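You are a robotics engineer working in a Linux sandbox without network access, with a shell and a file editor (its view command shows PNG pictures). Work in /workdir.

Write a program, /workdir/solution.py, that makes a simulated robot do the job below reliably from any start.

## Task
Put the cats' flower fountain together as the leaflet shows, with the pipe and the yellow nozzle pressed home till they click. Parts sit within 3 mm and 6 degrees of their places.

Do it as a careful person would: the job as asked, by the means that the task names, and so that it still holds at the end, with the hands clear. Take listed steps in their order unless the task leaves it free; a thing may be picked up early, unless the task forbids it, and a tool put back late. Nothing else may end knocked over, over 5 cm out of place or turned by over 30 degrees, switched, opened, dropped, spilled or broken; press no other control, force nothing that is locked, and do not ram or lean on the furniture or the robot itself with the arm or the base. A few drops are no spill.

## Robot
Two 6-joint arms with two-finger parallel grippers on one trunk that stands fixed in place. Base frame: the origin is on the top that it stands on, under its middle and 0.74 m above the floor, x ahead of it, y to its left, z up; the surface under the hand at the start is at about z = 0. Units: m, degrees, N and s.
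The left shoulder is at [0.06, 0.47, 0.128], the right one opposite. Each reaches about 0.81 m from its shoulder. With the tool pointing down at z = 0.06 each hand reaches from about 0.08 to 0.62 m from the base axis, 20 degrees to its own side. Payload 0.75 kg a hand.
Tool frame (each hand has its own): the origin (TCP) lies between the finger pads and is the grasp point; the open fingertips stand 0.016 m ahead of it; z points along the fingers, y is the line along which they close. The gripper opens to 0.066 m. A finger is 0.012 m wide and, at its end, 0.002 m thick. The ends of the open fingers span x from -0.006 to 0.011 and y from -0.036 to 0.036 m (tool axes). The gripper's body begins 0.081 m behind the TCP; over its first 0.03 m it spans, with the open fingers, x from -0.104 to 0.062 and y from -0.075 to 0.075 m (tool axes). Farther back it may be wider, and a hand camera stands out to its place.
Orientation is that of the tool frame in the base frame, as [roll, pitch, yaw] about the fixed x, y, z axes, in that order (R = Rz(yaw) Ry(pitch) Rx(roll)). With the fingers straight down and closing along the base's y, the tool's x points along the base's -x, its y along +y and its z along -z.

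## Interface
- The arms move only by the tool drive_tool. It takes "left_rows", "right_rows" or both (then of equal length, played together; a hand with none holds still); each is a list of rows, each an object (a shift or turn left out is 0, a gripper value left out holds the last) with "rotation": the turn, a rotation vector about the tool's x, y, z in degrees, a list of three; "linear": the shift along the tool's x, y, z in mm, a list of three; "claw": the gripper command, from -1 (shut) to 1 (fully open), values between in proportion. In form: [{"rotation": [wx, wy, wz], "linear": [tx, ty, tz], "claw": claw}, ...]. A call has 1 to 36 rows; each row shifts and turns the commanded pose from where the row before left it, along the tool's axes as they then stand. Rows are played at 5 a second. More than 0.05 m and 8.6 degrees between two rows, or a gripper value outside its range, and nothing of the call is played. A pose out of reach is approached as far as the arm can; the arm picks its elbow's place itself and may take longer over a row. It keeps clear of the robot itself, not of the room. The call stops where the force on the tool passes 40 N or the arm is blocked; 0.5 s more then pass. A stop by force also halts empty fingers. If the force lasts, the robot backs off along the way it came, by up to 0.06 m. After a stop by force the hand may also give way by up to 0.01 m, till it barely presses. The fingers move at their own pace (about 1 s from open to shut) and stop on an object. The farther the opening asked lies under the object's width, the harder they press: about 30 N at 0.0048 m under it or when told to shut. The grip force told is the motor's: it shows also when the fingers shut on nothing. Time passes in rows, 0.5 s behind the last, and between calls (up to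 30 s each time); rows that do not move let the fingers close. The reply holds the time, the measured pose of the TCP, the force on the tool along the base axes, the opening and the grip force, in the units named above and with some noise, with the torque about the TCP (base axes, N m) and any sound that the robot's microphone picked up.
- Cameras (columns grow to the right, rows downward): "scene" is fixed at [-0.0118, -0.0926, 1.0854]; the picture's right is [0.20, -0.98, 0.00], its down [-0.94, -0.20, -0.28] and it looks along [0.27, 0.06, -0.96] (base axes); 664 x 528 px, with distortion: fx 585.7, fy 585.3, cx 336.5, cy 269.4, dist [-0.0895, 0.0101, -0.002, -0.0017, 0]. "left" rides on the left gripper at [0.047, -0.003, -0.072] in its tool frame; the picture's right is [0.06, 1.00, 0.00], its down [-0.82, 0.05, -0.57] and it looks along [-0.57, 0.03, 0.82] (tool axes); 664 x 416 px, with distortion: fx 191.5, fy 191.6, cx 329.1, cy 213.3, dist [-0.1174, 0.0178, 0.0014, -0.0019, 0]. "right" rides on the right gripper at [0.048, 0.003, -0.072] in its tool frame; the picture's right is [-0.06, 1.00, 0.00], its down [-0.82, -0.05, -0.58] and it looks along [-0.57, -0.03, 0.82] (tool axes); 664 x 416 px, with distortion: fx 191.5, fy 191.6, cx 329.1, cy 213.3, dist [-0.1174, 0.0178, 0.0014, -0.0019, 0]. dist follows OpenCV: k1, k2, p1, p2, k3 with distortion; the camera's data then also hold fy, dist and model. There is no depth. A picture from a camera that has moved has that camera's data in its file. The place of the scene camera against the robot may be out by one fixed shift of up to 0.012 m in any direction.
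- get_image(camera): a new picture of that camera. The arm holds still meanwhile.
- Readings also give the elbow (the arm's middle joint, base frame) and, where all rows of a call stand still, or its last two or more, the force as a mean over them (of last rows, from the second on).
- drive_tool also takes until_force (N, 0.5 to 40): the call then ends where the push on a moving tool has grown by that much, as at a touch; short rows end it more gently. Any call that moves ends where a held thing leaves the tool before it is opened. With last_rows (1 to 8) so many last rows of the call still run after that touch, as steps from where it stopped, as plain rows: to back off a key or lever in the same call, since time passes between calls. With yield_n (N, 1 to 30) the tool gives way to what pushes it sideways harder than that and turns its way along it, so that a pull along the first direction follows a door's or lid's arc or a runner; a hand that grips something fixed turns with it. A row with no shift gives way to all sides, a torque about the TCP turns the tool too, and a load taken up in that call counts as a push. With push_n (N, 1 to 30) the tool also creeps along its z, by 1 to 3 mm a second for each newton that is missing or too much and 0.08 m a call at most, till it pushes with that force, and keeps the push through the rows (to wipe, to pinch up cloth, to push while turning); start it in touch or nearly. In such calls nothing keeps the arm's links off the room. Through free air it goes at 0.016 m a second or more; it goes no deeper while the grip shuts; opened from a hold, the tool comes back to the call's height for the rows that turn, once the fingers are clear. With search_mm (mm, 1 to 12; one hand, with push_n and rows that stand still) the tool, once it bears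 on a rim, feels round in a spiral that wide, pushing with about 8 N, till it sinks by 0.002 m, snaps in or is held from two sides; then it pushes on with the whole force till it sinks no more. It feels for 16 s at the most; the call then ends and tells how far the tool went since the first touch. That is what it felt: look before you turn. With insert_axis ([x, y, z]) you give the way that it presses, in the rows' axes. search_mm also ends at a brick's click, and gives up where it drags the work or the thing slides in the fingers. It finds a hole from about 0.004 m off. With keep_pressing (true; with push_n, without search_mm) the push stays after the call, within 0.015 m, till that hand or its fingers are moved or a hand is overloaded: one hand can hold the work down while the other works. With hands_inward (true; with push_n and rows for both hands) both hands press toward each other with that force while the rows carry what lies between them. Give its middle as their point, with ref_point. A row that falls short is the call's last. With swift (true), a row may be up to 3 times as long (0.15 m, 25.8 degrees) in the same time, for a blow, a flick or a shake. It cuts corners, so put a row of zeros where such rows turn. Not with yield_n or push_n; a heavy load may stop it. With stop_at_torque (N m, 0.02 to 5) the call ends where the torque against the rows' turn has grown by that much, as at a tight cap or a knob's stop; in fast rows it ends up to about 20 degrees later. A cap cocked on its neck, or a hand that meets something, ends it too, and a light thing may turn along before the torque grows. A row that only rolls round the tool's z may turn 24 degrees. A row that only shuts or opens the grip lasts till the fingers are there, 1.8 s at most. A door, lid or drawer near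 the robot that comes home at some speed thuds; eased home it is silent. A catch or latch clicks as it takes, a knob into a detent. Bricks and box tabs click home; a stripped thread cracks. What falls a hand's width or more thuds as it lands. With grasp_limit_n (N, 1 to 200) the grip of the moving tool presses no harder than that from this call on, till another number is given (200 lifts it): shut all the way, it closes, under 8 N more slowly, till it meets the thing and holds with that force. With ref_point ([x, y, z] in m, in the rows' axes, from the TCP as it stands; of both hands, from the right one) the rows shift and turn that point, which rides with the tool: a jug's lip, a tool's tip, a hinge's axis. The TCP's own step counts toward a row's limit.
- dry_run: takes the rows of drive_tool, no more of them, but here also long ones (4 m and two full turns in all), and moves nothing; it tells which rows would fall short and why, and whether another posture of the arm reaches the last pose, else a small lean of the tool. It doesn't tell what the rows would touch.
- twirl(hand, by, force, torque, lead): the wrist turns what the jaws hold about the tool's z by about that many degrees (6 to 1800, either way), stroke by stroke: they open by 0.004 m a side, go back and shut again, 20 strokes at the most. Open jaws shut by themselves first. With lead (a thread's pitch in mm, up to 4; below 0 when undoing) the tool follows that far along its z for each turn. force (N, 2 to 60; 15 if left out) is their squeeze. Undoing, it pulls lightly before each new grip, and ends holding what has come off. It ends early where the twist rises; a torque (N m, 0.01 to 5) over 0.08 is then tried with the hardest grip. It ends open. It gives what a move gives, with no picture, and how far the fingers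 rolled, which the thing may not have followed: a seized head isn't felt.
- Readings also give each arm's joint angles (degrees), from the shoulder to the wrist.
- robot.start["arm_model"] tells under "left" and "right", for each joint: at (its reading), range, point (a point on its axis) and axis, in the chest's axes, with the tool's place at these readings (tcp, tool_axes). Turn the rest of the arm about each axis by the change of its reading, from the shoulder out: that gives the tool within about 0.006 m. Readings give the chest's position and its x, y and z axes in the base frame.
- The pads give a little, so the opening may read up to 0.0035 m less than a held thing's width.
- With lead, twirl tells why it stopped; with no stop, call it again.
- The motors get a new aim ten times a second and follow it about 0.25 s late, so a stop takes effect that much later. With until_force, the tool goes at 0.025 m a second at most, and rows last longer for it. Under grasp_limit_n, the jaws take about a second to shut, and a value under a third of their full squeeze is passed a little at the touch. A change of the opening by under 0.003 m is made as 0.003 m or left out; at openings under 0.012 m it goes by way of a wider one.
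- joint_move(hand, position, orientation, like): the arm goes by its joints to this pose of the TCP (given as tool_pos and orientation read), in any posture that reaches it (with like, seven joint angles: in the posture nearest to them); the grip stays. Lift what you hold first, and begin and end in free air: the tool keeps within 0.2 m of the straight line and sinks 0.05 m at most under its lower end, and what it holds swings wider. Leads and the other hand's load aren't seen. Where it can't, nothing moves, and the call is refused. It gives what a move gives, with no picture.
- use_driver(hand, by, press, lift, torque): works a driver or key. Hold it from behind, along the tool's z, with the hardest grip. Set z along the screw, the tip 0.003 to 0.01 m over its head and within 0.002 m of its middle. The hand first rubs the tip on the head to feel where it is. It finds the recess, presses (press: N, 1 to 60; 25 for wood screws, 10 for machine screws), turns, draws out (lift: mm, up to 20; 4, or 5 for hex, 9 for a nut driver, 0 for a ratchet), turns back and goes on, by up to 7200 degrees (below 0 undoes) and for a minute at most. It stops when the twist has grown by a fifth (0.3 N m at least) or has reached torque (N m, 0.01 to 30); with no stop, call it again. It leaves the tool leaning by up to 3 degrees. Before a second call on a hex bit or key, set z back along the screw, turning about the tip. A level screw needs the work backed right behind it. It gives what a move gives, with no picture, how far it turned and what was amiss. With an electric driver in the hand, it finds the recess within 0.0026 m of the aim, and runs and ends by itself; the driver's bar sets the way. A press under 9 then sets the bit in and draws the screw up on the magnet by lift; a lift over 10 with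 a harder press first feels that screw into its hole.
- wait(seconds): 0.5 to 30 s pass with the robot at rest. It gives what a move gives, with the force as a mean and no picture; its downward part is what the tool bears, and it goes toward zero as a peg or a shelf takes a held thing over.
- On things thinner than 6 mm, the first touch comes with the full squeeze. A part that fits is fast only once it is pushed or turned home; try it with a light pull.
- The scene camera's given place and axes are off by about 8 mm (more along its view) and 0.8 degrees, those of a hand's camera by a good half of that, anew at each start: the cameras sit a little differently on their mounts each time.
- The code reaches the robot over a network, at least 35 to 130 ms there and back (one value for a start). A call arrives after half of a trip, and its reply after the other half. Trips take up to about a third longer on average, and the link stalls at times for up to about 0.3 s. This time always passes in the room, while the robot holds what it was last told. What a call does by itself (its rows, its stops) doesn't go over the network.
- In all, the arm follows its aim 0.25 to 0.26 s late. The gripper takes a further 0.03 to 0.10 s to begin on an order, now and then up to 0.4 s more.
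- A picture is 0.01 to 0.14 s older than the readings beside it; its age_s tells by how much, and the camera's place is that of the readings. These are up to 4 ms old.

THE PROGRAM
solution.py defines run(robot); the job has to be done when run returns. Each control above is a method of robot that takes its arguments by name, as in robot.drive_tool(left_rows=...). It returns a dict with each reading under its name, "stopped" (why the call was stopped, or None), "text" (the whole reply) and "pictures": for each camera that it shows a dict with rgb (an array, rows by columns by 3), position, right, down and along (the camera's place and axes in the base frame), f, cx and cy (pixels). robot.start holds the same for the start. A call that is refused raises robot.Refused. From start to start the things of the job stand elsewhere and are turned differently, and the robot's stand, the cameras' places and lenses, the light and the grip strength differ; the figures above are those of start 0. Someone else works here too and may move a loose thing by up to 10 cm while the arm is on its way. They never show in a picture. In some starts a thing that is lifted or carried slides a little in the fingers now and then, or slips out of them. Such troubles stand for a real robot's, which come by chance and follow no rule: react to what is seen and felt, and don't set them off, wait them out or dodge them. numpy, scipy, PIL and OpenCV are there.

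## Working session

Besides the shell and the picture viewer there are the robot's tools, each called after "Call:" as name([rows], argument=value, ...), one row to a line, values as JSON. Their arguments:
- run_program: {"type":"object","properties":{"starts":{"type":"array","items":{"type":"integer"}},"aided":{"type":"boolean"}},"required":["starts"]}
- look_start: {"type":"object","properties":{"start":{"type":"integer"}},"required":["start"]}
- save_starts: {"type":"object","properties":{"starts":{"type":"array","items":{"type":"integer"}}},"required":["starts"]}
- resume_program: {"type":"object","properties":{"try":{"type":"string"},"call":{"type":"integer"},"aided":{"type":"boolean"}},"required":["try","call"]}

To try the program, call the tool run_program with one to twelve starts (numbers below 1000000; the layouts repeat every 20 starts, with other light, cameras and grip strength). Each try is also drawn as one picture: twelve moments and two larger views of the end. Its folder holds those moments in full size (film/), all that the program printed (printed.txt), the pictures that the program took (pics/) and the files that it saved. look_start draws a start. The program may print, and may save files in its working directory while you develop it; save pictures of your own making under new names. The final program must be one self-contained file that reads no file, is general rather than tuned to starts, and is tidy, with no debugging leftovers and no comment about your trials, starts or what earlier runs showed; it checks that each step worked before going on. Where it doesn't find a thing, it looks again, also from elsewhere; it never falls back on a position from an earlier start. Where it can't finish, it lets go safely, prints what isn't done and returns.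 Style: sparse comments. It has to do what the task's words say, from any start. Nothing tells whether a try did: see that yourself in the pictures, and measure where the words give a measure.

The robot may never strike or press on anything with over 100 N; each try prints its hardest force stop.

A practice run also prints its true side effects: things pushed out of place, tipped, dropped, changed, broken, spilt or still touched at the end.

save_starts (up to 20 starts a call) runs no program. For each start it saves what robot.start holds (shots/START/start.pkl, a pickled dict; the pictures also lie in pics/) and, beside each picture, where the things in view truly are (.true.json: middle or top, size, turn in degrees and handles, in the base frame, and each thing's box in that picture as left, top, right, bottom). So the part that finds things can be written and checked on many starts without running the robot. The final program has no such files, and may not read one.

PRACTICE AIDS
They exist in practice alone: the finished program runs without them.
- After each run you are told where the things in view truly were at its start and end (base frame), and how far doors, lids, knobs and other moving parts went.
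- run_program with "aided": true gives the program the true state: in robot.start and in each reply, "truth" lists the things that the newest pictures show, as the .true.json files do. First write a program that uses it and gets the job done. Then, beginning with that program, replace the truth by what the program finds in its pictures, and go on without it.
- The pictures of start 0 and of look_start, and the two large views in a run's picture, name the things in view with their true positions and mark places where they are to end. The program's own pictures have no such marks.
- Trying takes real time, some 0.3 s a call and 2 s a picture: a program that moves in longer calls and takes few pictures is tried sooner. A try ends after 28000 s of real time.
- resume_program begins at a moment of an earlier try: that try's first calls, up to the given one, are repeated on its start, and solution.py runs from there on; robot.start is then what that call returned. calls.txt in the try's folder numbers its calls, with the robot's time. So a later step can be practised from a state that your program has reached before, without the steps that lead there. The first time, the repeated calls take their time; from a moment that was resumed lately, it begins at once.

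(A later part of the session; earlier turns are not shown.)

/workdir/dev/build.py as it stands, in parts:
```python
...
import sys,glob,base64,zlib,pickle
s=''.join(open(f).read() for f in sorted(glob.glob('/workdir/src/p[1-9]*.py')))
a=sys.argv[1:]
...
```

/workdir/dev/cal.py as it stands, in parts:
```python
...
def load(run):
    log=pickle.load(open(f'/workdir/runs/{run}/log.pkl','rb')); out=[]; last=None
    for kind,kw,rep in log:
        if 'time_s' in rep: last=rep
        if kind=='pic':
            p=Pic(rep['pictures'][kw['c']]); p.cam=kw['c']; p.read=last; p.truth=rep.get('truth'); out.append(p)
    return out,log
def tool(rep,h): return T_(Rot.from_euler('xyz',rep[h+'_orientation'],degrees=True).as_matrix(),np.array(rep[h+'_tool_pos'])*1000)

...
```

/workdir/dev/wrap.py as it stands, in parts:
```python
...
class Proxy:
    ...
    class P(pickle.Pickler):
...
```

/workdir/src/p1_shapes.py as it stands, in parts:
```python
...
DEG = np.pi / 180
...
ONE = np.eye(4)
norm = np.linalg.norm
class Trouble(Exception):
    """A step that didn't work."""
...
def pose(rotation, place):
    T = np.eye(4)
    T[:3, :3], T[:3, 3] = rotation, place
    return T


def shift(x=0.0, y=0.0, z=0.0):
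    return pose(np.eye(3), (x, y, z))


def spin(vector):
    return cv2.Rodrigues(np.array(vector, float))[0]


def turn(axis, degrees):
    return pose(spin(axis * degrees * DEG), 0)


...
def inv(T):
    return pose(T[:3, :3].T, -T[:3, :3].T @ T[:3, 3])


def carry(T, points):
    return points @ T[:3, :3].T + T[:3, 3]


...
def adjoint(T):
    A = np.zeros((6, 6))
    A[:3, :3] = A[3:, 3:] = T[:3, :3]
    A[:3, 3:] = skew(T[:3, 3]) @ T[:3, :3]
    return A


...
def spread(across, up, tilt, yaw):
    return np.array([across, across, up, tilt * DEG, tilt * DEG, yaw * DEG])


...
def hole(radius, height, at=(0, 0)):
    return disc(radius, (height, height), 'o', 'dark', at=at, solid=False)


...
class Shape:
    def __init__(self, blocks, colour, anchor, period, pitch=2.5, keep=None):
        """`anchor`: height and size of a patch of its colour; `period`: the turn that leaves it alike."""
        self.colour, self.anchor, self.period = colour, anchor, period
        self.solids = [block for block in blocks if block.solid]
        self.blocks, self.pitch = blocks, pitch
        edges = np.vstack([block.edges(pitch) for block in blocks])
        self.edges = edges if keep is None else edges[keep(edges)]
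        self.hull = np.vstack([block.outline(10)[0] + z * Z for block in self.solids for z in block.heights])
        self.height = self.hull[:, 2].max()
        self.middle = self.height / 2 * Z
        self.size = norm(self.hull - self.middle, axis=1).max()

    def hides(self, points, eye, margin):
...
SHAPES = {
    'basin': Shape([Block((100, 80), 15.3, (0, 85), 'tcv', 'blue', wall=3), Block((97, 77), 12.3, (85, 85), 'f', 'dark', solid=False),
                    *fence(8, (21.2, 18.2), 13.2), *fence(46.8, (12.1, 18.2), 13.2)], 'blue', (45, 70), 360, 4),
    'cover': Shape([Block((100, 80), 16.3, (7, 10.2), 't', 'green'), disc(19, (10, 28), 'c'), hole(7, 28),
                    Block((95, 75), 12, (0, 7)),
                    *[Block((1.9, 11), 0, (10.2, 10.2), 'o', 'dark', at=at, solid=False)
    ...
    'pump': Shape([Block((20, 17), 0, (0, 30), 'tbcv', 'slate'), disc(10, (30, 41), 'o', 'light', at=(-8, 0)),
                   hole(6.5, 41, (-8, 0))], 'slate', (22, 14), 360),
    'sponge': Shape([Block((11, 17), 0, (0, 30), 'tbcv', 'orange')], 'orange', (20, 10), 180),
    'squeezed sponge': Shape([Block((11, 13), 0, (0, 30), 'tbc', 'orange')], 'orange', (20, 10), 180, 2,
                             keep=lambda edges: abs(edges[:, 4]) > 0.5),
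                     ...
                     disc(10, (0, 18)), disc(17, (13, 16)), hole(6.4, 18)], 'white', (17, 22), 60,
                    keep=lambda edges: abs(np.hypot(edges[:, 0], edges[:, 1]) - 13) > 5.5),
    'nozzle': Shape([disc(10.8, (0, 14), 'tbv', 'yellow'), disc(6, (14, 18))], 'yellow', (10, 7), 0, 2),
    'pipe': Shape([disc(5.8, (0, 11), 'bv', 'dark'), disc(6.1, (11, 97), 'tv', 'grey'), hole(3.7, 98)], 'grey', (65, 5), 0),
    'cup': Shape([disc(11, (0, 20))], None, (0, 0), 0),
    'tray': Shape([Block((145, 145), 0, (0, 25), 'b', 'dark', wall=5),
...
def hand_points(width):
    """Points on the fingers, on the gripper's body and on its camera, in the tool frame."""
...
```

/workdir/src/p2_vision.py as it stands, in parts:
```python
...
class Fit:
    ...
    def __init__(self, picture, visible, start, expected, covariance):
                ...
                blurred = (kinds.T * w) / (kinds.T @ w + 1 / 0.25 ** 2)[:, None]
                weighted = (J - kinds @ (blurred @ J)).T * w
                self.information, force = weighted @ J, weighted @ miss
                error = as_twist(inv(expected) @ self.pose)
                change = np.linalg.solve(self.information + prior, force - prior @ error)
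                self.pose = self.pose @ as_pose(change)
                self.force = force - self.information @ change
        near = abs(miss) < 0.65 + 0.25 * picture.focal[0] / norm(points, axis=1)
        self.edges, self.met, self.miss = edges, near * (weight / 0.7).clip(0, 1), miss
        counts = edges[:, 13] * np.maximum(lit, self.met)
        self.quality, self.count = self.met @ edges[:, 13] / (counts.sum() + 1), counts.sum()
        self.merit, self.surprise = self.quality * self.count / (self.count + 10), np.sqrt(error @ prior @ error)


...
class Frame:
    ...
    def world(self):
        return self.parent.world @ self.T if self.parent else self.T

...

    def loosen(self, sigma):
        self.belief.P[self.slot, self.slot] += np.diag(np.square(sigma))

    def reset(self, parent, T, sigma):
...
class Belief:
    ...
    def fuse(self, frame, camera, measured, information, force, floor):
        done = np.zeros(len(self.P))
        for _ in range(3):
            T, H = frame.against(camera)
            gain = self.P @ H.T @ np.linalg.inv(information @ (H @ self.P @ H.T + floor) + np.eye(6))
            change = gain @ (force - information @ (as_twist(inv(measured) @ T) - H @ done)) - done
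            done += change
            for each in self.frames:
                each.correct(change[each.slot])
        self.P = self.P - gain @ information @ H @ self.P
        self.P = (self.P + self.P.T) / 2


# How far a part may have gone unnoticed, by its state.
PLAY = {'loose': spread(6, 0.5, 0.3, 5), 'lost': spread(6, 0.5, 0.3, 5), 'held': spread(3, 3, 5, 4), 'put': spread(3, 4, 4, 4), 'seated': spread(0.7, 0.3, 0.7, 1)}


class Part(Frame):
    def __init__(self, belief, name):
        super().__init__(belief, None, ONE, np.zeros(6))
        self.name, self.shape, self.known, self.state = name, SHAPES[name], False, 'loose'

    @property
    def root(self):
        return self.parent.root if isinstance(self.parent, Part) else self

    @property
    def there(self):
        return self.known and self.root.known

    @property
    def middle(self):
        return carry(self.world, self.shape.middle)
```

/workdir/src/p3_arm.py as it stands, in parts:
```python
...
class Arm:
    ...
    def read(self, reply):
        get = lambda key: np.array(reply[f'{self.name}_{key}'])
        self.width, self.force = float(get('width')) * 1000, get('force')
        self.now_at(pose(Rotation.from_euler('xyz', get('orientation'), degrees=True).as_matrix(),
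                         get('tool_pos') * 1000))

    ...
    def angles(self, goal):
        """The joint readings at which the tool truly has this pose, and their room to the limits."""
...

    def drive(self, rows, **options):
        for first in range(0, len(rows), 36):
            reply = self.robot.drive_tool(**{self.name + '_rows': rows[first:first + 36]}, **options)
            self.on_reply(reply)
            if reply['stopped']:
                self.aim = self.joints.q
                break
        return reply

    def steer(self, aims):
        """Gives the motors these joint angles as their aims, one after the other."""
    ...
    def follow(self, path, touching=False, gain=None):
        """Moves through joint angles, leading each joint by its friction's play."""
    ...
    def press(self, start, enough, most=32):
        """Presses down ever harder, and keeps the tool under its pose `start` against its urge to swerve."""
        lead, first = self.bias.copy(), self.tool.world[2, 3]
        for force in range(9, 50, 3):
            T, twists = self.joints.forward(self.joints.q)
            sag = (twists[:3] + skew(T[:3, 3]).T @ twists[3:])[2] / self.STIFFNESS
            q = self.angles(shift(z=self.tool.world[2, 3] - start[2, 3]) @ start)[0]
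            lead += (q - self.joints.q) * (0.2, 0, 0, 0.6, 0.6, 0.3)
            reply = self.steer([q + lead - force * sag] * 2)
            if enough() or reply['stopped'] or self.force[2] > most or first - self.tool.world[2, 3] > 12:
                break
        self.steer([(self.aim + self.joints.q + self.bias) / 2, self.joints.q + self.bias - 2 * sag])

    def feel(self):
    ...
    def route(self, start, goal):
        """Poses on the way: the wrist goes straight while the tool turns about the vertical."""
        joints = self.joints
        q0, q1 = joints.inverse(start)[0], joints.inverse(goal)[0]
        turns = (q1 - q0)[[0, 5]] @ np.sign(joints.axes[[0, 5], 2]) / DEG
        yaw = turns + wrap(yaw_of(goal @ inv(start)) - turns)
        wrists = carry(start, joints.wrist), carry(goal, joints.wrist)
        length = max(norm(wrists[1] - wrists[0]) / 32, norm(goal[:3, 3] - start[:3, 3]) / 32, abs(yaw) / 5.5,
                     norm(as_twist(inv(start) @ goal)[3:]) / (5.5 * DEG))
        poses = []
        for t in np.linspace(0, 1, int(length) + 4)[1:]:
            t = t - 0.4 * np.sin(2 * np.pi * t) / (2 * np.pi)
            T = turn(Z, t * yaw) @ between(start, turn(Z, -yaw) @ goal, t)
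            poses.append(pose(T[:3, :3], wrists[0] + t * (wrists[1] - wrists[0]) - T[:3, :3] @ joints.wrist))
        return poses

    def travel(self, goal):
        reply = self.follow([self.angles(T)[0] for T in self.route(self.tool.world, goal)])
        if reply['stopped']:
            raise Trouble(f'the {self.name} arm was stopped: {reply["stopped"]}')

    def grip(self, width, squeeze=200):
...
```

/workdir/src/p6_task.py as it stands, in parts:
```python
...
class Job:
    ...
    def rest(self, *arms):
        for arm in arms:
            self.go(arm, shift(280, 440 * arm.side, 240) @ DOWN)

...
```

```bash
cd /workdir; grep -l 'left the tool' runs/*/trace.txt runs/*/printed.txt 2>/dev/null; grep -B7 -A2 'left the tool' runs/01[0-2]*/trace.txt runs/009*/trace.txt 2>/dev/null | cut -c1-200 | head -80; grep -h 'stopped' runs/01[1-3]*/trace.txt | cut -c1-220 | head -20; ls runs | head -40
```

```text
runs/010_start100/trace.txt
runs/010_start101/trace.txt
runs/010_start107/trace.txt
runs/010_start110/trace.txt
runs/010_start111/trace.txt
runs/010_start6/trace.txt
runs/011_start106/trace.txt
runs/011_start111/trace.txt
runs/013_start114/trace.txt
runs/013_start117/trace.txt
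runs/011_start111/printed.txt
runs/010_start100/trace.txt-#60 LEFT bas:0.69/160/1.6(-0.0 -0.1 -0.3 y0.2 t0/0) cov:0.93/81/1.3 fil:0.65/46/0.3 fil:0.75/109/0.5 pip!0.51/106/1.7(0.1 -0.0 0.1 y0.0 t0/0) flo:0.97/39/1.3 spo:0.85/84/1.
runs/010_start100/trace.txt-#61 t95.7 l 5  [ 253.8  271.2   44.1] F [ 1.6 -1.8  3.2] w47.9  
runs/010_start100/trace.txt-#62 LEFT bas:0.60/141/2.5(0.0 -0.1 -0.2 y0.2 t0/0) pip!0.43/106/1.7(0.1 -0.0 0.1 y0.0 t0/0) flo:0.90/40/1.8 spo:0.82/84/1.2(0.0 -0.0 -0.1 y0.1 t0/0)
runs/010_start100/trace.txt-#63 t97.0 l 3  [ 252.1  271.6   35.8] F [ 1.5 -1.7  2.9] w47.9  
runs/010_start100/trace.txt-#64 LEFT bas!0.53/119/1.9(0.0 -0.1 -0.2 y0.2 t0/0) pip!0.41/106/2.6(0.1 -0.0 0.1 y0.0 t0/0) flo:0.92/39/1.0 spo:0.87/84/2.1(0.0 -0.0 -0.1 y0.1 t0/0)
runs/010_start100/trace.txt-#65 t98.4 l 3  [ 251.4  272.1   35.6] F [-0.1 -0.3  2.6] w47.9  
runs/010_start100/trace.txt-#66 LEFT bas:0.55/119/1.6(0.0 -0.1 -0.2 y0.2 t0/0) pip!0.36/94/1.9(0.1 -0.0 0.1 y0.0 t0/0) flo:0.90/39/0.8 spo:0.85/84/1.5(0.0 -0.0 -0.1 y0.1 t0/0)
runs/010_start100/trace.txt:#67 t99.8 l 3  [ 252.0  272.7   35.2] F [ 0.8 -0.5  3.5] w27.2 stopped in row 2 (left hand): the held thing left the tool; the commanded pose is now the measured one 
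runs/010_start100/trace.txt-#68 t102.0 l 8  [ 252.9  274.3   61.0] F [ 0.0  0.9 -4.7] w28.6  
runs/010_start100/trace.txt-#69 LEFT bas:0.59/111/1.2(-0.0 -0.1 -0.1 y0.2 t0/0) cov:0.92/60/0.9 fil:0.56/43/0.4 fil:0.75/100/0.2 pip:0.55/94/1.2(0.1 -0.0 0.1 y0.0 t0/0) flo:0.95/38/1.4 spo!0.54/54/1.9
--
runs/010_start100/trace.txt-#77 t114.8 l 5  [348.1 -11.8  46.7] F [ 1.0 -3.0  3.0] w28.6  
runs/010_start100/trace.txt-#78 t116.4 l 5  [347.7 -11.0  44.3] F [ 1.3 -4.5  2.2] w28.6  
runs/010_start100/trace.txt-#79 t118.0 l 5  [347.8 -11.7  42.9] F [-1.9  4.4  1.9] w28.6  
runs/010_start100/trace.txt-#80 t119.5 l 5  [347.5 -11.5  41.0] F [ 0.5 -3.3  3.5] w28.6  
runs/010_start100/trace.txt-#81 t121.1 l 5  [347.4 -11.1  40.0] F [-1.1  1.5  2.9] w28.6  
runs/010_start100/trace.txt-#82 t122.7 l 5  [348.0 -12.1  39.9] F [ 1.9 -1.5  3.0] w28.6  
runs/010_start100/trace.txt-#83 LEFT bas!0.46/118/3.0(-0.0 -0.1 -0.2 y0.2 t0/0) pum:0.89/84/1.6 spo!0.39/54/0.8(-0.0 -0.6 0.1 y0.0 t0/1)
runs/010_start100/trace.txt:#84 t132.5 l 5 {'push_n': 4, 'search_mm': 4, 'insert_axis': [0.17390216979243128, 0.002065669548029715, 0.9847607670651801]} [347.7 -11.3  24.4] F [ 1.9 -4.5  1.5] w28.2 st
runs/010_start100/trace.txt-#85 LEFT bas:0.68/73/2.4(-0.0 -0.1 -0.1 y0.2 t0/0) pum:0.86/74/1.1
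runs/010_start100/trace.txt-   OFF sponge (0.9 -1.1 -12.5 y0.4 t1/0)
--
runs/010_start101/trace.txt-#57 t94.2 l 9  [ 255.9  283.1   83.2] F [ 0.6  0.5  3.2] w48.1  
runs/010_start101/trace.txt-#58 LEFT bas:0.66/256/2.3(0.9 -0.3 -0.4 y0.2 t0/0) cov:0.94/80/1.1 pip!0.41/106/2.3(0.1 0.1 0.1 y0.0 t0/0) flo:0.94/35/0.9 spo:0.89/84/1.7(-0.3 0.1 -0.0 y-0.0 t0/0)
runs/010_start101/trace.txt-#59 t96.4 l 6  [ 257.2  284.6   47.3] F [-0.6 -2.0  3.2] w48.1  
runs/010_start101/trace.txt-#60 LEFT bas:0.63/237/2.8(0.9 -0.3 -0.4 y0.2 t0/0) cov:1.00/29/1.3 pip!0.22/106/0.9(0.1 0.1 0.1 y0.0 t0/0) flo:0.78/36/0.9 spo:0.87/84/1.5(-0.3 0.2 -0.1 y-0.1 t0/0)
runs/010_start101/trace.txt-#61 t98.0 l 3  [ 259.3  286.2   38.4] F [ 0.7  0.2  3.2] w48.1  
runs/010_start101/trace.txt-#62 LEFT bas!0.50/242/1.7(0.8 -0.3 -0.4 y0.2 t0/0) pip!0.16/94/1.5(0.1 0.0 0.1 y0.0 t0/0) flo:0.86/36/1.1 spo:0.82/84/1.2(-0.3 0.1 -0.1 y-0.1 t0/0)
runs/010_start101/trace.txt-#63 LEFT bas!0.49/242/1.6(0.8 -0.3 -0.4 y0.2 t0/0) pip!0.17/94/1.6(0.1 0.0 0.1 y0.0 t0/0) flo:0.89/36/0.9 spo:0.88/84/1.4(-0.3 0.1 -0.1 y-0.1 t0/0)
runs/010_start101/trace.txt:#64 t100.1 l 3  [ 259.1  286.7   37.7] F [ 0.7 -1.5  1.1] w28.7 stopped in row 2 (left hand): the held thing left the tool; the commanded pose is now the measured one 
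runs/010_start101/trace.txt-#65 t102.1 l 7  [ 262.0  288.5   64.5] F [ 1.5  1.9 -5.3] w28.7  
runs/010_start101/trace.txt-#66 LEFT bas:0.56/153/2.0(0.8 -0.3 -0.4 y0.2 t0/0) cov:0.97/70/0.9 pip!0.42/88/1.2(0.1 0.0 0.1 y0.0 t0/0) flo:0.95/39/0.9 spo:0.62/52/1.7(0.0 -0.6 -0.7 y0.6 t1/1)
--
runs/010_start107/trace.txt-#59 t86.9 l 9  [ 224.5  374.8   78.1] F [ 1.1 -0.6  2.0] w48.2  
runs/010_start107/trace.txt-#60 LEFT bas!0.47/168/1.5(-0.0 -0.3 -0.5 y-0.5 t0/0) cov:1.00/53/1.2 fil:0.67/105/1.1 fil:0.83/143/0.5 pip!0.50/106/1.7(0.0 -0.0 0.0 y0.0 t0/0) flo:0.81/31/1.7 spo:0.92/84/
runs/010_start107/trace.txt-#61 t88.8 l 5  [ 225.2  377.0   44.8] F [ 1.1 -1.7  3.1] w48.2  
runs/010_start107/trace.txt-#62 LEFT bas:0.62/130/1.0(-0.0 -0.3 -0.5 y-0.5 t0/0) pip!0.30/106/1.1(0.0 -0.0 0.0 y0.0 t0/0) flo:0.82/34/0.7 spo:0.85/84/1.6(0.1 -0.0 -0.1 y0.0 t0/0)
runs/010_start107/trace.txt-#63 t90.3 l 3  [ 224.8  375.2   35.0] F [ 2.5  1.1  1.7] w48.2  
runs/010_start107/trace.txt-#64 LEFT bas!0.48/124/0.7(-0.0 -0.3 -0.5 y-0.5 t0/0) pip!0.20/94/1.5(0.0 -0.0 0.0 y0.0 t0/0) flo:0.71/34/1.3 spo:0.83/84/1.3(0.1 -0.0 -0.2 y0.0 t0/0)
runs/010_start107/trace.txt-#65 LEFT bas:0.56/124/0.3(-0.0 -0.3 -0.4 y-0.5 t0/0) pip!0.22/94/1.4(0.0 -0.0 0.0 y0.0 t0/0) flo:0.71/34/1.0 spo:0.86/84/1.2(0.1 -0.0 -0.2 y0.0 t0/0)
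runs/010_start107/trace.txt:#66 t92.4 l 3  [ 224.5  375.2   34.6] F [ 0.5  2.0  1.1] w28.8 stopped in row 3 (left hand): the held thing left the tool; the commanded pose is now the measured one 
runs/010_start107/trace.txt-#67 t94.6 l 8  [ 226.6  376.5   60.3] F [ 0.5  0.5 -5.4] w28.8  
runs/010_start107/trace.txt-#68 LEFT bas:0.57/122/1.3(-0.0 -0.3 -0.4 y-0.5 t0/0) cov:1.00/37/1.1 fil:0.57/72/0.6 fil:0.77/142/1.0 pip!0.45/92/1.5(0.0 -0.0 0.0 y0.0 t0/0) flo:0.85/34/1.3 spo!0.41/54/1.
--
runs/010_start107/trace.txt-== insert sponge left 0.0 [left] call 76
runs/010_start107/trace.txt-== lower sponge left 0.0 call 76
runs/010_start107/trace.txt-#77 t109.5 l 5  [ 327.1   13.2   43.9] F [-5.0  9.9  0.4] w28.8  
runs/010_start107/trace.txt-#78 t111.1 l 5  [ 327.3   13.9   42.6] F [-1.6  4.4  1.6] w28.8  
runs/010_start107/trace.txt-#79 t112.8 l 5  [ 326.9   15.0   38.9] F [-2.2  3.7  1.5] w28.8  
runs/010_start107/trace.txt-#80 t114.4 l 5  [ 327.7   13.9   38.2] F [-4.2  7.8  0.6] w29.2  
runs/010_start107/trace.txt-#81 LEFT bas:0.59/40/3.0(-0.1 -0.4 -0.3 y-0.4 t0/0) pum:0.72/100/1.6 spo:0.62/32/0.9(-0.4 -1.4 -0.6 y-0.5 t0/1)
runs/010_start107/trace.txt:#82 t120.4 l 5 {'push_n': 4, 'search_mm': 4, 'insert_axis': [0.17564276740012238, -0.0037001973443320565, 0.9844470157401262]} [ 329.7   10.3   31.0] F [ 1.1 -2.1  1.9] w28
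runs/010_start107/trace.txt-#83 LEFT bas!0.50/37/1.8(-0.1 -0.3 -0.3 y-0.4 t0/0) pum:0.68/100/1.3 spo:0.75/28/1.1(-0.2 -3.6 -3.2 y-0.4 t1/1)
runs/010_start107/trace.txt-   OFF sponge (-0.2 -3.6 -3.2 y-0.4 t1/1)
--
runs/010_start110/trace.txt-#65 LEFT bas:0.68/130/3.6(-0.7 -1.0 -0.4 y0.1 t0/0) cov:0.96/47/1.9 pip!0.41/106/2.9(0.1 0.0 0.0 y0.0 t0/0) flo:0.91/35/2.5 spo:0.79/84/1.0(-0.1 0.0 -0.1 y0.0 t0/0)
runs/010_start110/trace.txt-#66 t111.6 l 3  [ 266.9  283.2   38.6] F [ 1.0 -0.4  4.6] w48.1  
runs/010_start110/trace.txt-#67 LEFT bas:0.92/25/2.6(-0.7 -1.0 -0.3 y0.1 t0/0) cov:0.67/27/1.1 pip!0.36/84/0.1(0.1 0.0 0.0 y0.0 t0/0) flo:0.94/35/1.3 spo:0.77/84/1.4(-0.1 0.0 -0.1 y0.0 t0/0)
runs/010_start110/trace.txt-#68 t112.9 l 3  [ 268.6  281.0   40.2] F [-3.6  2.1 -2.3] w48.1  
runs/010_start110/trace.txt-#69 t114.1 l 3  [ 265.8  283.5   37.8] F [ 0.8 -0.3  2.2] w48.1  
runs/010_start110/trace.txt-#70 t115.3 l 3  [ 268.3  281.4   39.0] F [-4.6  3.1 -1.3] w48.1  
runs/010_start110/trace.txt-#71 LEFT bas:0.80/30/2.4(-0.6 -1.0 -0.3 y0.1 t0/0) cov:0.79/28/0.8 pip!0.36/84/0.4(0.0 0.0 0.0 y0.0 t0/0) flo:0.91/35/0.9 spo:0.77/84/1.3(-0.1 0.0 -0.1 y0.0 t0/0)
runs/010_start110/trace.txt:#72 t117.1 l 3  [ 268.8  280.8   39.2] F [ 1.5 -1.4  0.3] w26.4 stopped in row 2 (left hand): the held thing left the tool; the commanded pose is now the measured one 
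runs/010_start110/trace.txt-#73 t119.1 l 7  [ 260.6  273.7   67.9] F [ 0.3  1.7 -5.1] w26.4  
runs/010_start110/trace.txt-#74 LEFT bas:0.73/160/2.9(-0.6 -1.0 -0.2 y0.1 t0/0) cov:0.97/71/1.3 pip!0.46/98/1.4(0.0 0.0 0.0 y0.0 t0/0) flo:0.84/31/1.4 spo!0.52/58/1.3(-0.8 0.3 0.2 y0.3 t1/1)
--
runs/010_start111/trace.txt-#86 t140.5 l 9  [ 253.9  229.2   80.5] F [ 1.2 -2.2  3.3] w48.2  
runs/010_start111/trace.txt-#87 LEFT bas:0.67/182/3.6(0.4 -0.2 -0.0 y0.2 t0/0) cov:0.98/90/1.4 hol:0.83/45/0.6 fil:0.90/125/0.4 fil:0.94/143/0.6 pip!0.49/106/1.3(-0.1 -0.1 0.0 y0.0 t0/0) flo:0.97/30/0
runs/010_start111/trace.txt-#88 t142.3 l 5  [ 254.3  227.8   47.1] F [ 0.5 -0.9  3.0] w48.2  
runs/010_start111/trace.txt-#89 LEFT bas!0.40/62/3.7(0.4 -0.2 -0.0 y0.2 t0/0) cov:0.95/43/1.1 hol:0.72/41/0.5 fil:0.85/117/0.6 fil:0.93/143/0.9 pip!0.29/106/2.3(-0.1 -0.1 0.0 y0.0 t0/0) flo:1.00/30/1.
runs/010_start111/trace.txt-#90 t143.7 l 3  [ 254.6  228.5   36.5] F [ 0.4 -0.4  3.6] w48.2  
runs/010_start111/trace.txt-#91 LEFT bas:0.56/25/0.6(0.3 -0.2 -0.0 y0.2 t0/0) fil:0.64/104/0.8 fil:0.65/143/1.1 pip!0.12/106/2.1(-0.1 -0.1 0.0 y0.0 t0/0) flo:0.97/31/1.4 spo:0.68/84/1.5(0.0 0.1 0.1 y0
runs/010_start111/trace.txt-#92 LEFT bas:0.58/24/0.4(0.3 -0.2 -0.0 y0.2 t0/0) fil:0.69/106/0.3 fil:0.70/143/0.8 pip!0.14/106/2.2(-0.1 -0.1 0.0 y0.0 t0/0) flo:0.97/31/1.0 spo:0.68/84/1.4(0.0 0.1 0.1 y0
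runs/010_start111/trace.txt:#93 t145.7 l 3  [ 253.3  229.6   35.0] F [-1.2  2.5  0.3] w28.8 stopped in row 2 (left hand): the held thing left the tool; the commanded pose is now the measured one 
runs/010_start111/trace.txt-#94 t147.9 l 8  [ 253.8  229.2   60.2] F [ 0.1  0.8 -5.6] w28.6  
runs/010_start111/trace.txt-#95 LEFT bas!0.26/143/2.3(0.3 -0.2 -0.0 y0.2 t0/0) cov:0.98/60/1.4 hol:0.75/44/0.9 fil:0.83/119/0.4 fil:0.94/143/0.8 pip!0.26/106/2.2(-0.1 -0.1 0.0 y0.0 t0/0) flo:1.00/31/0
--
runs/010_start111/trace.txt-#111 t178.8 r 9  [ 268.7    3.4   75.2] F [-0.5  1.5  3.5] w48.2  
runs/010_start111/trace.txt-#112 RIGHT bas!0.44/55/3.0(0.4 -0.2 -0.0 y0.2 t0/0) pip:0.73/102/1.4(-0.1 -0.1 0.1 y0.0 t0/0) flo:0.96/48/0.8 spo:0.82/84/1.0(-0.3 -0.7 -0.2 y-0.1 t0/0)
runs/010_start111/trace.txt-#113 t180.5 r 5  [ 269.5    3.0   41.0] F [ 0.1  0.8  3.1] w48.2  
#364 t620.1 l 9  [ 399.3  396.7  144.8] F [ 3.5 -1.0  1.2] w0.0 stopped in row 6 (left hand): the held thing left the tool; the commanded pose is now the measured one 
#101 t207.5 r 5 feel [ 377.0 -115.5   47.2] F [ 2.2  3.3  0.3] w33.0 stopped in row 5 (right hand): it sank and bears again, or is held from two sides; the commanded pose is now the measured one 
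#128 t264.8 r 5 feel [ 377.7 -113.2   39.8] F [ 3.1  2.6  1.8] w33.0 stopped in row 5 (right hand): it sank and bears again, or is held from two sides; the commanded pose is now the measured one 
#231 t461.1 r 5 feel [ 379.3 -114.9   84.2] F [ 0.1  0.0  1.3] w11.0 stopped in row 5 (right hand): it sank and bears again, or is held from two sides; the commanded pose is now the measured one 
#319 t599.2 r 22  [ 382.0 -171.4  177.3] F [ 5.6  4.1  2.7] w0.0 stopped in row 20 (right hand): the held thing left the tool; the commanded pose is now the measured one 
== TROUBLE in put the right arm was stopped: stopped in row 20 (right hand): the held thing left the tool; the commanded pose is now the measured one
== TROUBLE in advance the right arm was stopped: stopped in row 20 (right hand): the held thing left the tool; the commanded pose is now the measured one
#39 t76.5 l 4  [ 265.3  357.5   37.6] F [-2.6  0.1  4.1] w48.1 stopped in row 4 (left hand): the force on the tool passed its limit at 40 N (the readings are from after the stop); the commanded pose is now the measured o
#59 t110.7 l 5 feel [277.0 -63.0  43.4] F [-4.5  8.0  0.3] w33.0 stopped in row 5 (left hand): it sank and bears again, or is held from two sides; the commanded pose is now the measured one 
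#90 t178.2 r 5 feel [399.3 -71.2  39.5] F [ 1.4  2.4  0.0] w33.1 stopped in row 5 (right hand): it sank and bears again, or is held from two sides; the commanded pose is now the measured one 
#122 t242.4 r 5 feel [393.4 -72.3  41.8] F [ 10.8  10.5   3.7] w33.1 stopped in row 5 (right hand): it sank and bears again, or is held from two sides; the commanded pose is now the measured one 
#254 t527.1 r 5 feel [392.3 -71.4  49.1] F [ 0.8  1.8  0.9] w33.1 stopped in row 5 (right hand): it sank and bears again, or is held from two sides; the commanded pose is now the measured one 
#461 t933.6 l 5  [383.5 -37.0  32.3] F [ 3.6 -3.9  2.5] w0.0 stopped in row 3 (left hand): the held thing left the tool; the commanded pose is now the measured one 
#229 t453.0 r 5 feel [370.3 -90.6  83.5] F [ 0.6  0.8  2.4] w10.9 stopped in row 5 (right hand): it sank and bears again, or is held from two sides; the commanded pose is now the measured one 
#191 t386.2 l 5  [390.4 -23.6  54.1] F [ 1.0 -1.6  0.9] w0.0 stopped in row 4 (left hand): the held thing left the tool; the commanded pose is now the measured one 
002_start0
003_start0
004_start0
005_start0
006_start0
007_start1
007_start10
008_start6
009_start6
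009_start7
010_start100
010_start101
010_start107
010_start110
010_start111
010_start6
011_start100
011_start101
011_start106
011_start107
011_start110
011_start111
012_start100
013_start102
013_start103
013_start104
013_start105
013_start108
013_start109
013_start112
013_start113
013_start114
013_start115
013_start116
013_start117
014_start117
015_start113
```

```bash
cd /workdir; for r in 011_start106 011_start111; do echo $r; tail -5 runs/$r/trace.txt | cut -c1-200; ls runs/$r | grep -v '^[os][0-9]\|^ck\|^t0'; done; python3 - <<'E'
import pickle
for r,n in(('011_start106',364),('011_start111',319)):
    L=pickle.load(open(f'/workdir/runs/{r}/log.pkl','rb'))
    print(L[n-1][2]['text'][:900]); print({k:v for k,v in L[n-1][2].items() if k=='heard'})
    for k,kw,rep in L[n:n+8]:
        if k=='get_image':
            for t in rep.get('truth',[]):
                if 'flower' in t['name'] and 'tray' not in t['name'] and 'leaf' not in t['name'] and '106' in r or 'carbon' in t['name'] and '111' in r: print(t)
E
```

```text
011_start106
== seated nozzle [pic,pic] call 525
== seated -> True
== advance -> True
#526 t878.2 l 17  [ 285.4  438.1  244.3] F [-1.3 -1.0 -4.4] w35.6  
#527 t882.6 r 19  [ 283.7 -434.7  243.0] F [-4.0  0.6 -4.9] w40.9  
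calls.txt
film
film.png
log.pkl
pics
printed.txt
solution.py
trace.txt
011_start111
    ~~~~~~~~~~~~^^^^^^
  File "solution.py", line 1504, in install
    raise Trouble(f'the {part.name} would not go into its place')
<run_path>.Trouble: the filter would not go into its place

calls.txt
film
film.png
log.pkl
pics
printed.txt
solution.py
trace.txt
time_s: 620.1
left_tool_pos: [0.3993, 0.3967, 0.1448]
left_orientation: [177.7, 1.1, 164.5]
left_force: [3.5, -1.0, 1.2]
left_wrist_torque: [0.03, 0.06, 0.02]
left_width: 0.0
left_grasp_force: 23.1
left_joint angles: [13.5, -0.8, 0.0, 107.2, -2.3, 72.5, -1.4]
left_elbow: [0.1141, 0.457, 0.429]
right_tool_pos: [0.2815, -0.4368, 0.2367]
right_orientation: [177.1, -1.0, 178.3]
right_force: [-0.3, -1.1, -0.7]
right_wrist_torque: [0.06, -0.15, 0.05]
right_width: 0.0409
right_grasp_force: 0.0
right_joint angles: [5.8, -25.2, 0.0, 113.0, 3.0, 92.8, 7.6]
right_elbow: [-0.013, -0.4771, 0.4251]
left joints allow a turn about the tool's z of: [170.0, -170.0]
chest position: [0.0002, 0.0, 0.1282]
chest axes: [[1.0, 0.0, 0.0], [0.0, 1.0, 0.0], [0.0, 0.0, 1.0]]
stopped in row 6 (left hand): the held thing left the tool; the commanded pose is now the measured one
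{}
{'name': 'fountain flower', 'centre': [0.265, 0.269, 0.014], 'size': [0.057, 0.052, 0.018], 'yaw': -91.0, 'tilt': 0, 'foot_top_z': [0.005, 0.023]}
{'name': 'fountain flower', 'centre': [0.265, 0.269, 0.014], 'size': [0.057, 0.052, 0.018], 'yaw': -91.0, 'tilt': 0, 'foot_top_z': [0.005, 0.023]}
time_s: 599.2
left_tool_pos: [0.2589, 0.4437, 0.2408]
left_orientation: [-179.2, 2.0, 178.2]
left_force: [3.0, 0.1, 0.8]
left_wrist_torque: [0.02, 0.09, 0.01]
left_width: 0.0482
left_grasp_force: 0.0
left_joint angles: [6.9, -31.4, 0.0, 116.5, 0.7, 92.8, 5.0]
left_elbow: [-0.0451, 0.483, 0.4151]
right_tool_pos: [0.382, -0.1714, 0.1773]
right_orientation: [-179.5, -0.7, -87.7]
right_force: [5.6, 4.1, 2.7]
right_wrist_torque: [-0.1, 0.04, 0.01]
right_width: 0.0
right_grasp_force: 14.1
right_joint angles: [43.2, 16.0, 0.0, 78.3, -0.9, 85.7, -49.0]
right_elbow: [0.1619, -0.3739, 0.4002]
right joints allow a turn about the tool's z of: [220.0, -120.0]
chest position: [-0.0002, 0.0001, 0.128]
chest axes: [[1.0, 0.0, 0.0], [0.0, 1.0, 0.0], [0.0, 0.0, 1.0]]
stopped in row 20 (right hand): the held thing left the tool; the commanded pose is now the measured one
{}
{'name': 'carbon filter', 'centre': [0.377, -0.181, 0.076], 'size': [0.056, 0.12, 0.024], 'yaw': 94.0, 'tilt': 0, 'foot_top_z': [0.064, 0.088]}
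{'name': 'carbon filter', 'centre': [0.265, -0.461, 0.017], 'size': [0.056, 0.12, 0.024], 'yaw': 0.0, 'tilt': 0, 'foot_top_z': [0.005, 0.029]}
{'name': 'carbon filter', 'centre': [0.377, -0.181, 0.076], 'size': [0.056, 0.12, 0.024], 'yaw': 94.0, 'tilt': 0, 'foot_top_z': [0.064, 0.088]}
{'name': 'carbon filter', 'centre': [0.265, -0.461, 0.017], 'size': [0.056, 0.12, 0.024], 'yaw': 0.0, 'tilt': 0, 'foot_top_z': [0.005, 0.029]}
{'name': 'carbon filter', 'centre': [0.377, -0.181, 0.076], 'size': [0.056, 0.12, 0.024], 'yaw': 94.0, 'tilt': 0, 'foot_top_z': [0.064, 0.088]}
{'name': 'carbon filter', 'centre': [0.265, -0.461, 0.017], 'size': [0.056, 0.12, 0.024], 'yaw': 0.0, 'tilt': 0, 'foot_top_z': [0.005, 0.029]}
```

```bash
cd /workdir; grep -n -B3 -A22 '^#364 ' runs/011_start106/trace.txt | cut -c1-190; grep -n -A12 '^#319 ' runs/011_start111/trace.txt | cut -c1-190; cat runs/011_start111/printed.txt | head -12; ls runs/011_start111/film
```

```text
519-#361 t615.6 l 3 grip [ 398.5  395.9   34.5] F [-1.2 -0.5  3.6] w36.3  
520-#362 t617.8 l 8  [ 398.4  396.1   59.0] F [-0.1 -0.3 -5.9] w36.3  
521-#363 LEFT cov:0.98/136/0.7(-6.1 3.4 0.1 y-0.1 t0/0)
522:#364 t620.1 l 9  [ 399.3  396.7  144.8] F [ 3.5 -1.0  1.2] w0.0 stopped in row 6 (left hand): the held thing left the tool; the commanded pose is now the measured one 
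523-== plan cover [ 283.2   63.1   79.0]/-98 call 364
524-== plan -> [left,g(22,75,0),[ 283.2   63.1   79.0]/-98]
525-== put cover left call 364
526-#365 t623.5 l 5  [ 399.9  396.5  179.5] F [-0.8  0.6 -5.0] w0.0  
527-#366 t630.7 r 19  [236.0 -78.1 262.9] F [-2.9 -5.1 -2.6] w40.9  
528-#367 RIGHT bas:0.74/322/2.0(-4.8 2.1 -0.5 y0.6 t0/0) pip:0.52/60/0.2(-6.0 0.9 0.5 y0.0 t0/0) hol:0.62/93/0.7 fil:0.95/127/1.0 fil:0.90/99/1.2 cov!0.07/144/0.4 flo:0.67/38/0.5
529-#368 t635.4 l 16  [ 290.2   57.2  173.7] F [-5.3 10.5 -3.8] w0.0  
530-== TROUBLE in put the cover has slipped out of the fingers
531-== TROUBLE in advance the cover has slipped out of the fingers
532-== advance cover call 368
533-== search [cover] call 368
534-#369 t639.4 l 17  [ 286.1  439.8  241.9] F [-1.0 -1.3 -5.4] w0.0  
535-#370 t643.8 r 19  [ 282.4 -434.6  242.7] F [-3.9  0.7 -5.3] w40.9  
536-#371 SCENE bas:0.81/300/0.9(-4.8 2.1 -0.5 y0.6 t0/0) pip!0.48/60/0.2(-6.0 0.9 0.5 y0.0 t0/0) hol:0.76/97/0.6 fil:0.80/108/0.5 fil:0.84/108/0.2 flo:0.80/53/0.3 noz:0.81/46/0.4
537-   find cover scene 0.90/197 ('[ 390.3  399.4    5.4]/-90', '(-6.7 3.4 0.4 y0.0 t0/0)')
538-#372 t647.4 l 9  [ 395.1  402.3  178.3] F [-7.3  2.7 -2.4] w0.0  
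539-#373 LEFT bas:0.64/43/2.4(-4.8 2.1 -0.5 y0.6 t0/0) hol:0.80/24/1.9 fil:0.86/51/2.5 cov:0.99/217/0.5(-6.4 3.6 -0.2 y-0.0 t0/0) flo:0.91/56/1.0 noz:0.87/46/1.1
540-== fetch cover call 373
541-== plan cover [ 283.2   63.1   79.0]/-98 call 373
542-== plan -> [left,g(22,75,0),[ 283.2   63.1   79.0]/-98]
543-#374 t653.0 l 5  [ 398.4  397.0  181.7] F [ 6.4  0.3  1.1] w0.0  
544-#375 t654.9 l 3 grip [ 398.2  396.9  181.6] F [ 6.4 -1.8  1.4] w51.5  
475:#319 t599.2 r 22  [ 382.0 -171.4  177.3] F [ 5.6  4.1  2.7] w0.0 stopped in row 20 (right hand): the held thing left the tool; the commanded pose is now the measured one 
476-== TROUBLE in put the right arm was stopped: stopped in row 20 (right hand): the held thing left the tool; the commanded pose is now the measured one
477-== TROUBLE in advance the right arm was stopped: stopped in row 20 (right hand): the held thing left the tool; the commanded pose is now the measured one
478-== advance filter call 319
479-== search [filter] call 319
480-#320 t604.2 r 22  [ 267.9 -432.7  238.5] F [ 5.6  2.0  2.6] w0.0  
481-#321 SCENE bas:0.91/300/1.9(11.9 -9.6 -0.0 y-0.5 t0/0) pip:0.70/60/0.7(12.3 -9.7 0.5 y0.0 t0/0) hol:0.68/132/2.1 fil:0.85/167/0.7 cov:0.99/198/1.2 flo:0.96/61/0.5 noz:0.58/46/0.5
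482-   find filter scene 0.00/0 False
483-#322 t608.6 r 14  [ 381.6 -177.3  167.5] F [-6.7 -7.4 -2.3] w0.0  
484-#323 RIGHT bas:0.67/164/1.0(11.9 -9.6 -0.0 y-0.5 t0/0) hol:0.71/100/1.1
485-   find filter right 0.00/0 False
486-#324 t612.8 r 14  [ 269.3 -433.2  237.6] F [ 4.7  2.5  3.5] w0.0  
487-#325 t616.1 l 13  [ 341.7  223.2  165.9] F [-5.8  6.2 -3.1] w48.2  
pump: the pump is not where it was
filter: the right arm was stopped: stopped in row 20 (right hand): the held thing left the tool; the commanded pose is now the measured one
filter: the filter has slipped out of the fingers
filter: not found: filter
filter: not found: filter
filter: not found: filter
filter: not found: filter
filter: not found: filter
filter: no hand can take the filter to its place
Traceback (most recent call last):
  File "solution.py", line 1624, in run
    else: _run(r)
00_0s.png
01_33s.png
02_107s.png
03_180s.png
04_367s.png
05_577s.png
06_794s.png
07_942s.png
08_1280s.png
09_1560s.png
10_1902s.png
11_2027s.png
```

View /workdir/runs/011_start111/film.png

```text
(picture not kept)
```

```bash
cd /workdir; python3 - <<'E'
import pickle,glob,collections
c=collections.Counter()
for f in glob.glob('runs/013*/log.pkl'):
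    for k,kw,r in pickle.load(open(f,'rb')):
        if 'heard' in r: c[k,str(r['heard'])]+=1
print(c)
L=pickle.load(open('runs/013_start102/log.pkl','rb')); print([list(r) for k,kw,r in L if k=='get_image'][0])
s=pickle.load(open('shots/0/start.pkl','rb')); print(s['arm_model']['left']['range'])
E
cp -r src src_old
python3 - <<'E'
import re
def sub(f,a,b,n=1):
    p='/workdir/src/'+f; s=open(p).read(); assert s.count(a)>=1,(f,a); assert n!=1 or s.count(a)==1,(f,a,s.count(a)); open(p,'w').write(s.replace(a,b))
# shapes
sub('p1_shapes.py','''    def __init__(self, blocks, colour, anchor, period, pitch=2.5, keep=None):
        """`anchor`: height and size of a patch of its colour; `period`: the turn that leaves it alike."""
        self.colour, self.anchor, self.period = colour, anchor, period
        self.solids = [block for block in blocks if block.solid]
        self.blocks, self.pitch = blocks, pitch
''','''    """A part's model.

    `anchor` gives the height and size of a patch of its colour, `period` the turn that leaves it
    alike, and `falls` the directions in it that may point up after a fall.
    """

    def __init__(self, blocks, colour, anchor, period, pitch=2.5, keep=None, falls=()):
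        self.colour, self.anchor, self.period = colour, anchor, period
        self.solids = [block for block in blocks if block.solid]
''')
sub('p1_shapes.py','''        self.height = self.hull[:, 2].max()
        self.middle = self.height / 2 * Z
        self.size = norm(self.hull - self.middle, axis=1).max()
''','''        self.middle = self.hull[:, 2].max() / 2 * Z
        self.size = norm(self.hull - self.middle, axis=1).max()
        self.rests = [ONE] + [self.resting(np.array(up) / norm(up)) for up in falls]

    def resting(self, up):
        axis = np.cross(up, Z) if up[:2].any() else X
        T = turn(axis / norm(axis), np.arccos(up[2]) / DEG) @ shift(*-self.middle)
        return shift(z=-self.lowest(T)) @ T

    def lowest(self, T):
        return carry(T, self.hull)[:, 2].min()
''')
sub('p1_shapes.py',"'slate', (22, 14), 360),","'slate', (22, 14), 360, falls=(X, -X, Y, -Y, -Z)),")
sub('p1_shapes.py',"'orange', (20, 10), 180),\n    'squeezed","'orange', (20, 10), 180, falls=(X, Y)),\n    'squeezed")
sub('p1_shapes.py',"- 13) > 5.5),","- 13) > 5.5, falls=[(0, 0.62, 0.79)]),")
sub('p1_shapes.py',"'yellow', (10, 7), 0, 2),","'yellow', (10, 7), 0, 2,\n                    falls=(Y, -Z)),")
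sub('p1_shapes.py',"hole(3.7, 98)], 'grey', (65, 5), 0),","hole(3.7, 98)],\n                  'grey', (65, 5), 0, falls=[Y]),")
# vision
sub('p2_vision.py',"self.edges, self.met, self.miss = edges, near * (weight / 0.7).clip(0, 1), miss","self.edges, self.met = edges, near * (weight / 0.7).clip(0, 1)")
sub('p2_vision.py','''    def loosen(self, sigma):
        self.belief.P[self.slot, self.slot] += np.diag(np.square(sigma))
''','''    def loosen(self, sigma, axes=None):
        root = np.diag(sigma) if axes is None else adjoint(axes) * sigma
        self.belief.P[self.slot, self.slot] += root @ root.T
''')
s=open('/workdir/src/p2_vision.py').read()
s=s[:s.index('# How far a part may have gone')]+'''class Part(Frame):
    # How far a part may have gone unnoticed, by its state; if held, in the tool's axes.
    PLAY = {'loose': spread(6, 0.5, 0.3, 5), 'put': spread(3, 4, 4, 4), 'seated': spread(0.7, 0.3, 0.7, 1),
            'held': np.array([3, 0.7, 3, 2 * DEG, 5 * DEG, 3 * DEG])}

    def __init__(self, belief, name):
        super().__init__(belief, None, ONE, np.zeros(6))
        self.name, self.shape, self.known, self.state = name, SHAPES[name], False, 'loose'
        self.origin, self.dropped, self.shunned = None, False, []

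    @property
    def root(self):
        return self.parent.root if isinstance(self.parent, Part) else self

    @property
    def there(self):
        return self.known and self.root.known

    @property
    def middle(self):
        return carry(self.world, self.shape.middle)

    def unsettle(self):
        axes = inv(self.T) @ shift(z=8) if self.state == 'held' else inv(self.world) @ shift(*self.middle)
        self.loosen(self.PLAY[self.state], axes)

    def flatten(self):
        """Takes the part to lie flat on one of its faces, if it nearly does."""
        up = self.world[2, :3]
        face = max((rest[2, :3] for rest in self.shape.rests), key=lambda face: face @ up)
        if norm(face - up) * self.shape.size < 5:
            information = np.pad((np.eye(3) - np.outer(up, up)) / (0.3 * DEG) ** 2, (3, 0))
            self.belief.constrain(self, None, self.world @ pose(spin(np.cross(face, up)), 0), information)
'''
s=s.replace('''        self.P = (self.P + self.P.T) / 2
''','''        self.P = (self.P + self.P.T) / 2

    def constrain(self, frame, other, T, information):
        self.fuse(frame, other, T, information, np.zeros(6), np.zeros((6, 6)))
''')
open('/workdir/src/p2_vision.py','w').write(s)
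# arm
sub('p3_arm.py','''        self.steer([(self.aim + self.joints.q + self.bias) / 2, self.joints.q + self.bias - 2 * sag])
''','''        self.relax()

    def relax(self):
        """Stops pressing."""
        self.steer(np.linspace(self.aim, self.joints.q + self.bias, 3)[1:])
''')
sub('p3_arm.py','''        """Poses on the way: the wrist goes straight while the tool turns about the vertical."""''','''        """Poses on the way: the wrist goes straight while the tool turns, and nothing dips."""''')
sub('p3_arm.py','''            poses.append(pose(T[:3, :3], wrists[0] + t * (wrists[1] - wrists[0]) - T[:3, :3] @ joints.wrist))
''','''            T = pose(T[:3, :3], wrists[0] + t * (wrists[1] - wrists[0]) - T[:3, :3] @ joints.wrist)
            dip = (1 - t) * self.lowest(start) + t * self.lowest(goal) - self.lowest(T)
            poses.append(shift(z=max(0, dip)) @ T)
''')
sub('p3_arm.py','''    def drive(self, rows, **options):''','''    def lowest(self, tool):
        hand = carry(tool, hand_points(self.width))[:, 2].min()
        return min(hand, self.load.shape.lowest(tool @ self.load.T)) if self.load else hand

    def drive(self, rows, **options):''')
sub('p3_arm.py','''        reply = self.follow([self.angles(T)[0] for T in self.route(self.tool.world, goal)])
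        if reply['stopped']:
            raise Trouble(f'the {self.name} arm was stopped: {reply["stopped"]}')
''','''        return self.follow([self.angles(T)[0] for T in self.route(self.tool.world, goal)])
''')
E
```

```text
Counter({('drive_tool', 'snap'): 18, ('drive_tool', 'snap, snap'): 1, ('drive_tool', 'pop'): 1})
['stopped', 'text', 'taken', 'truth', 'pictures']
[[-175.0, 175.0], [-104.0, 70.0], [0.0, 0.0], [2.0, 178.0], [-175.0, 175.0], [-105.0, 126.0], [-175.0, 175.0]]
```

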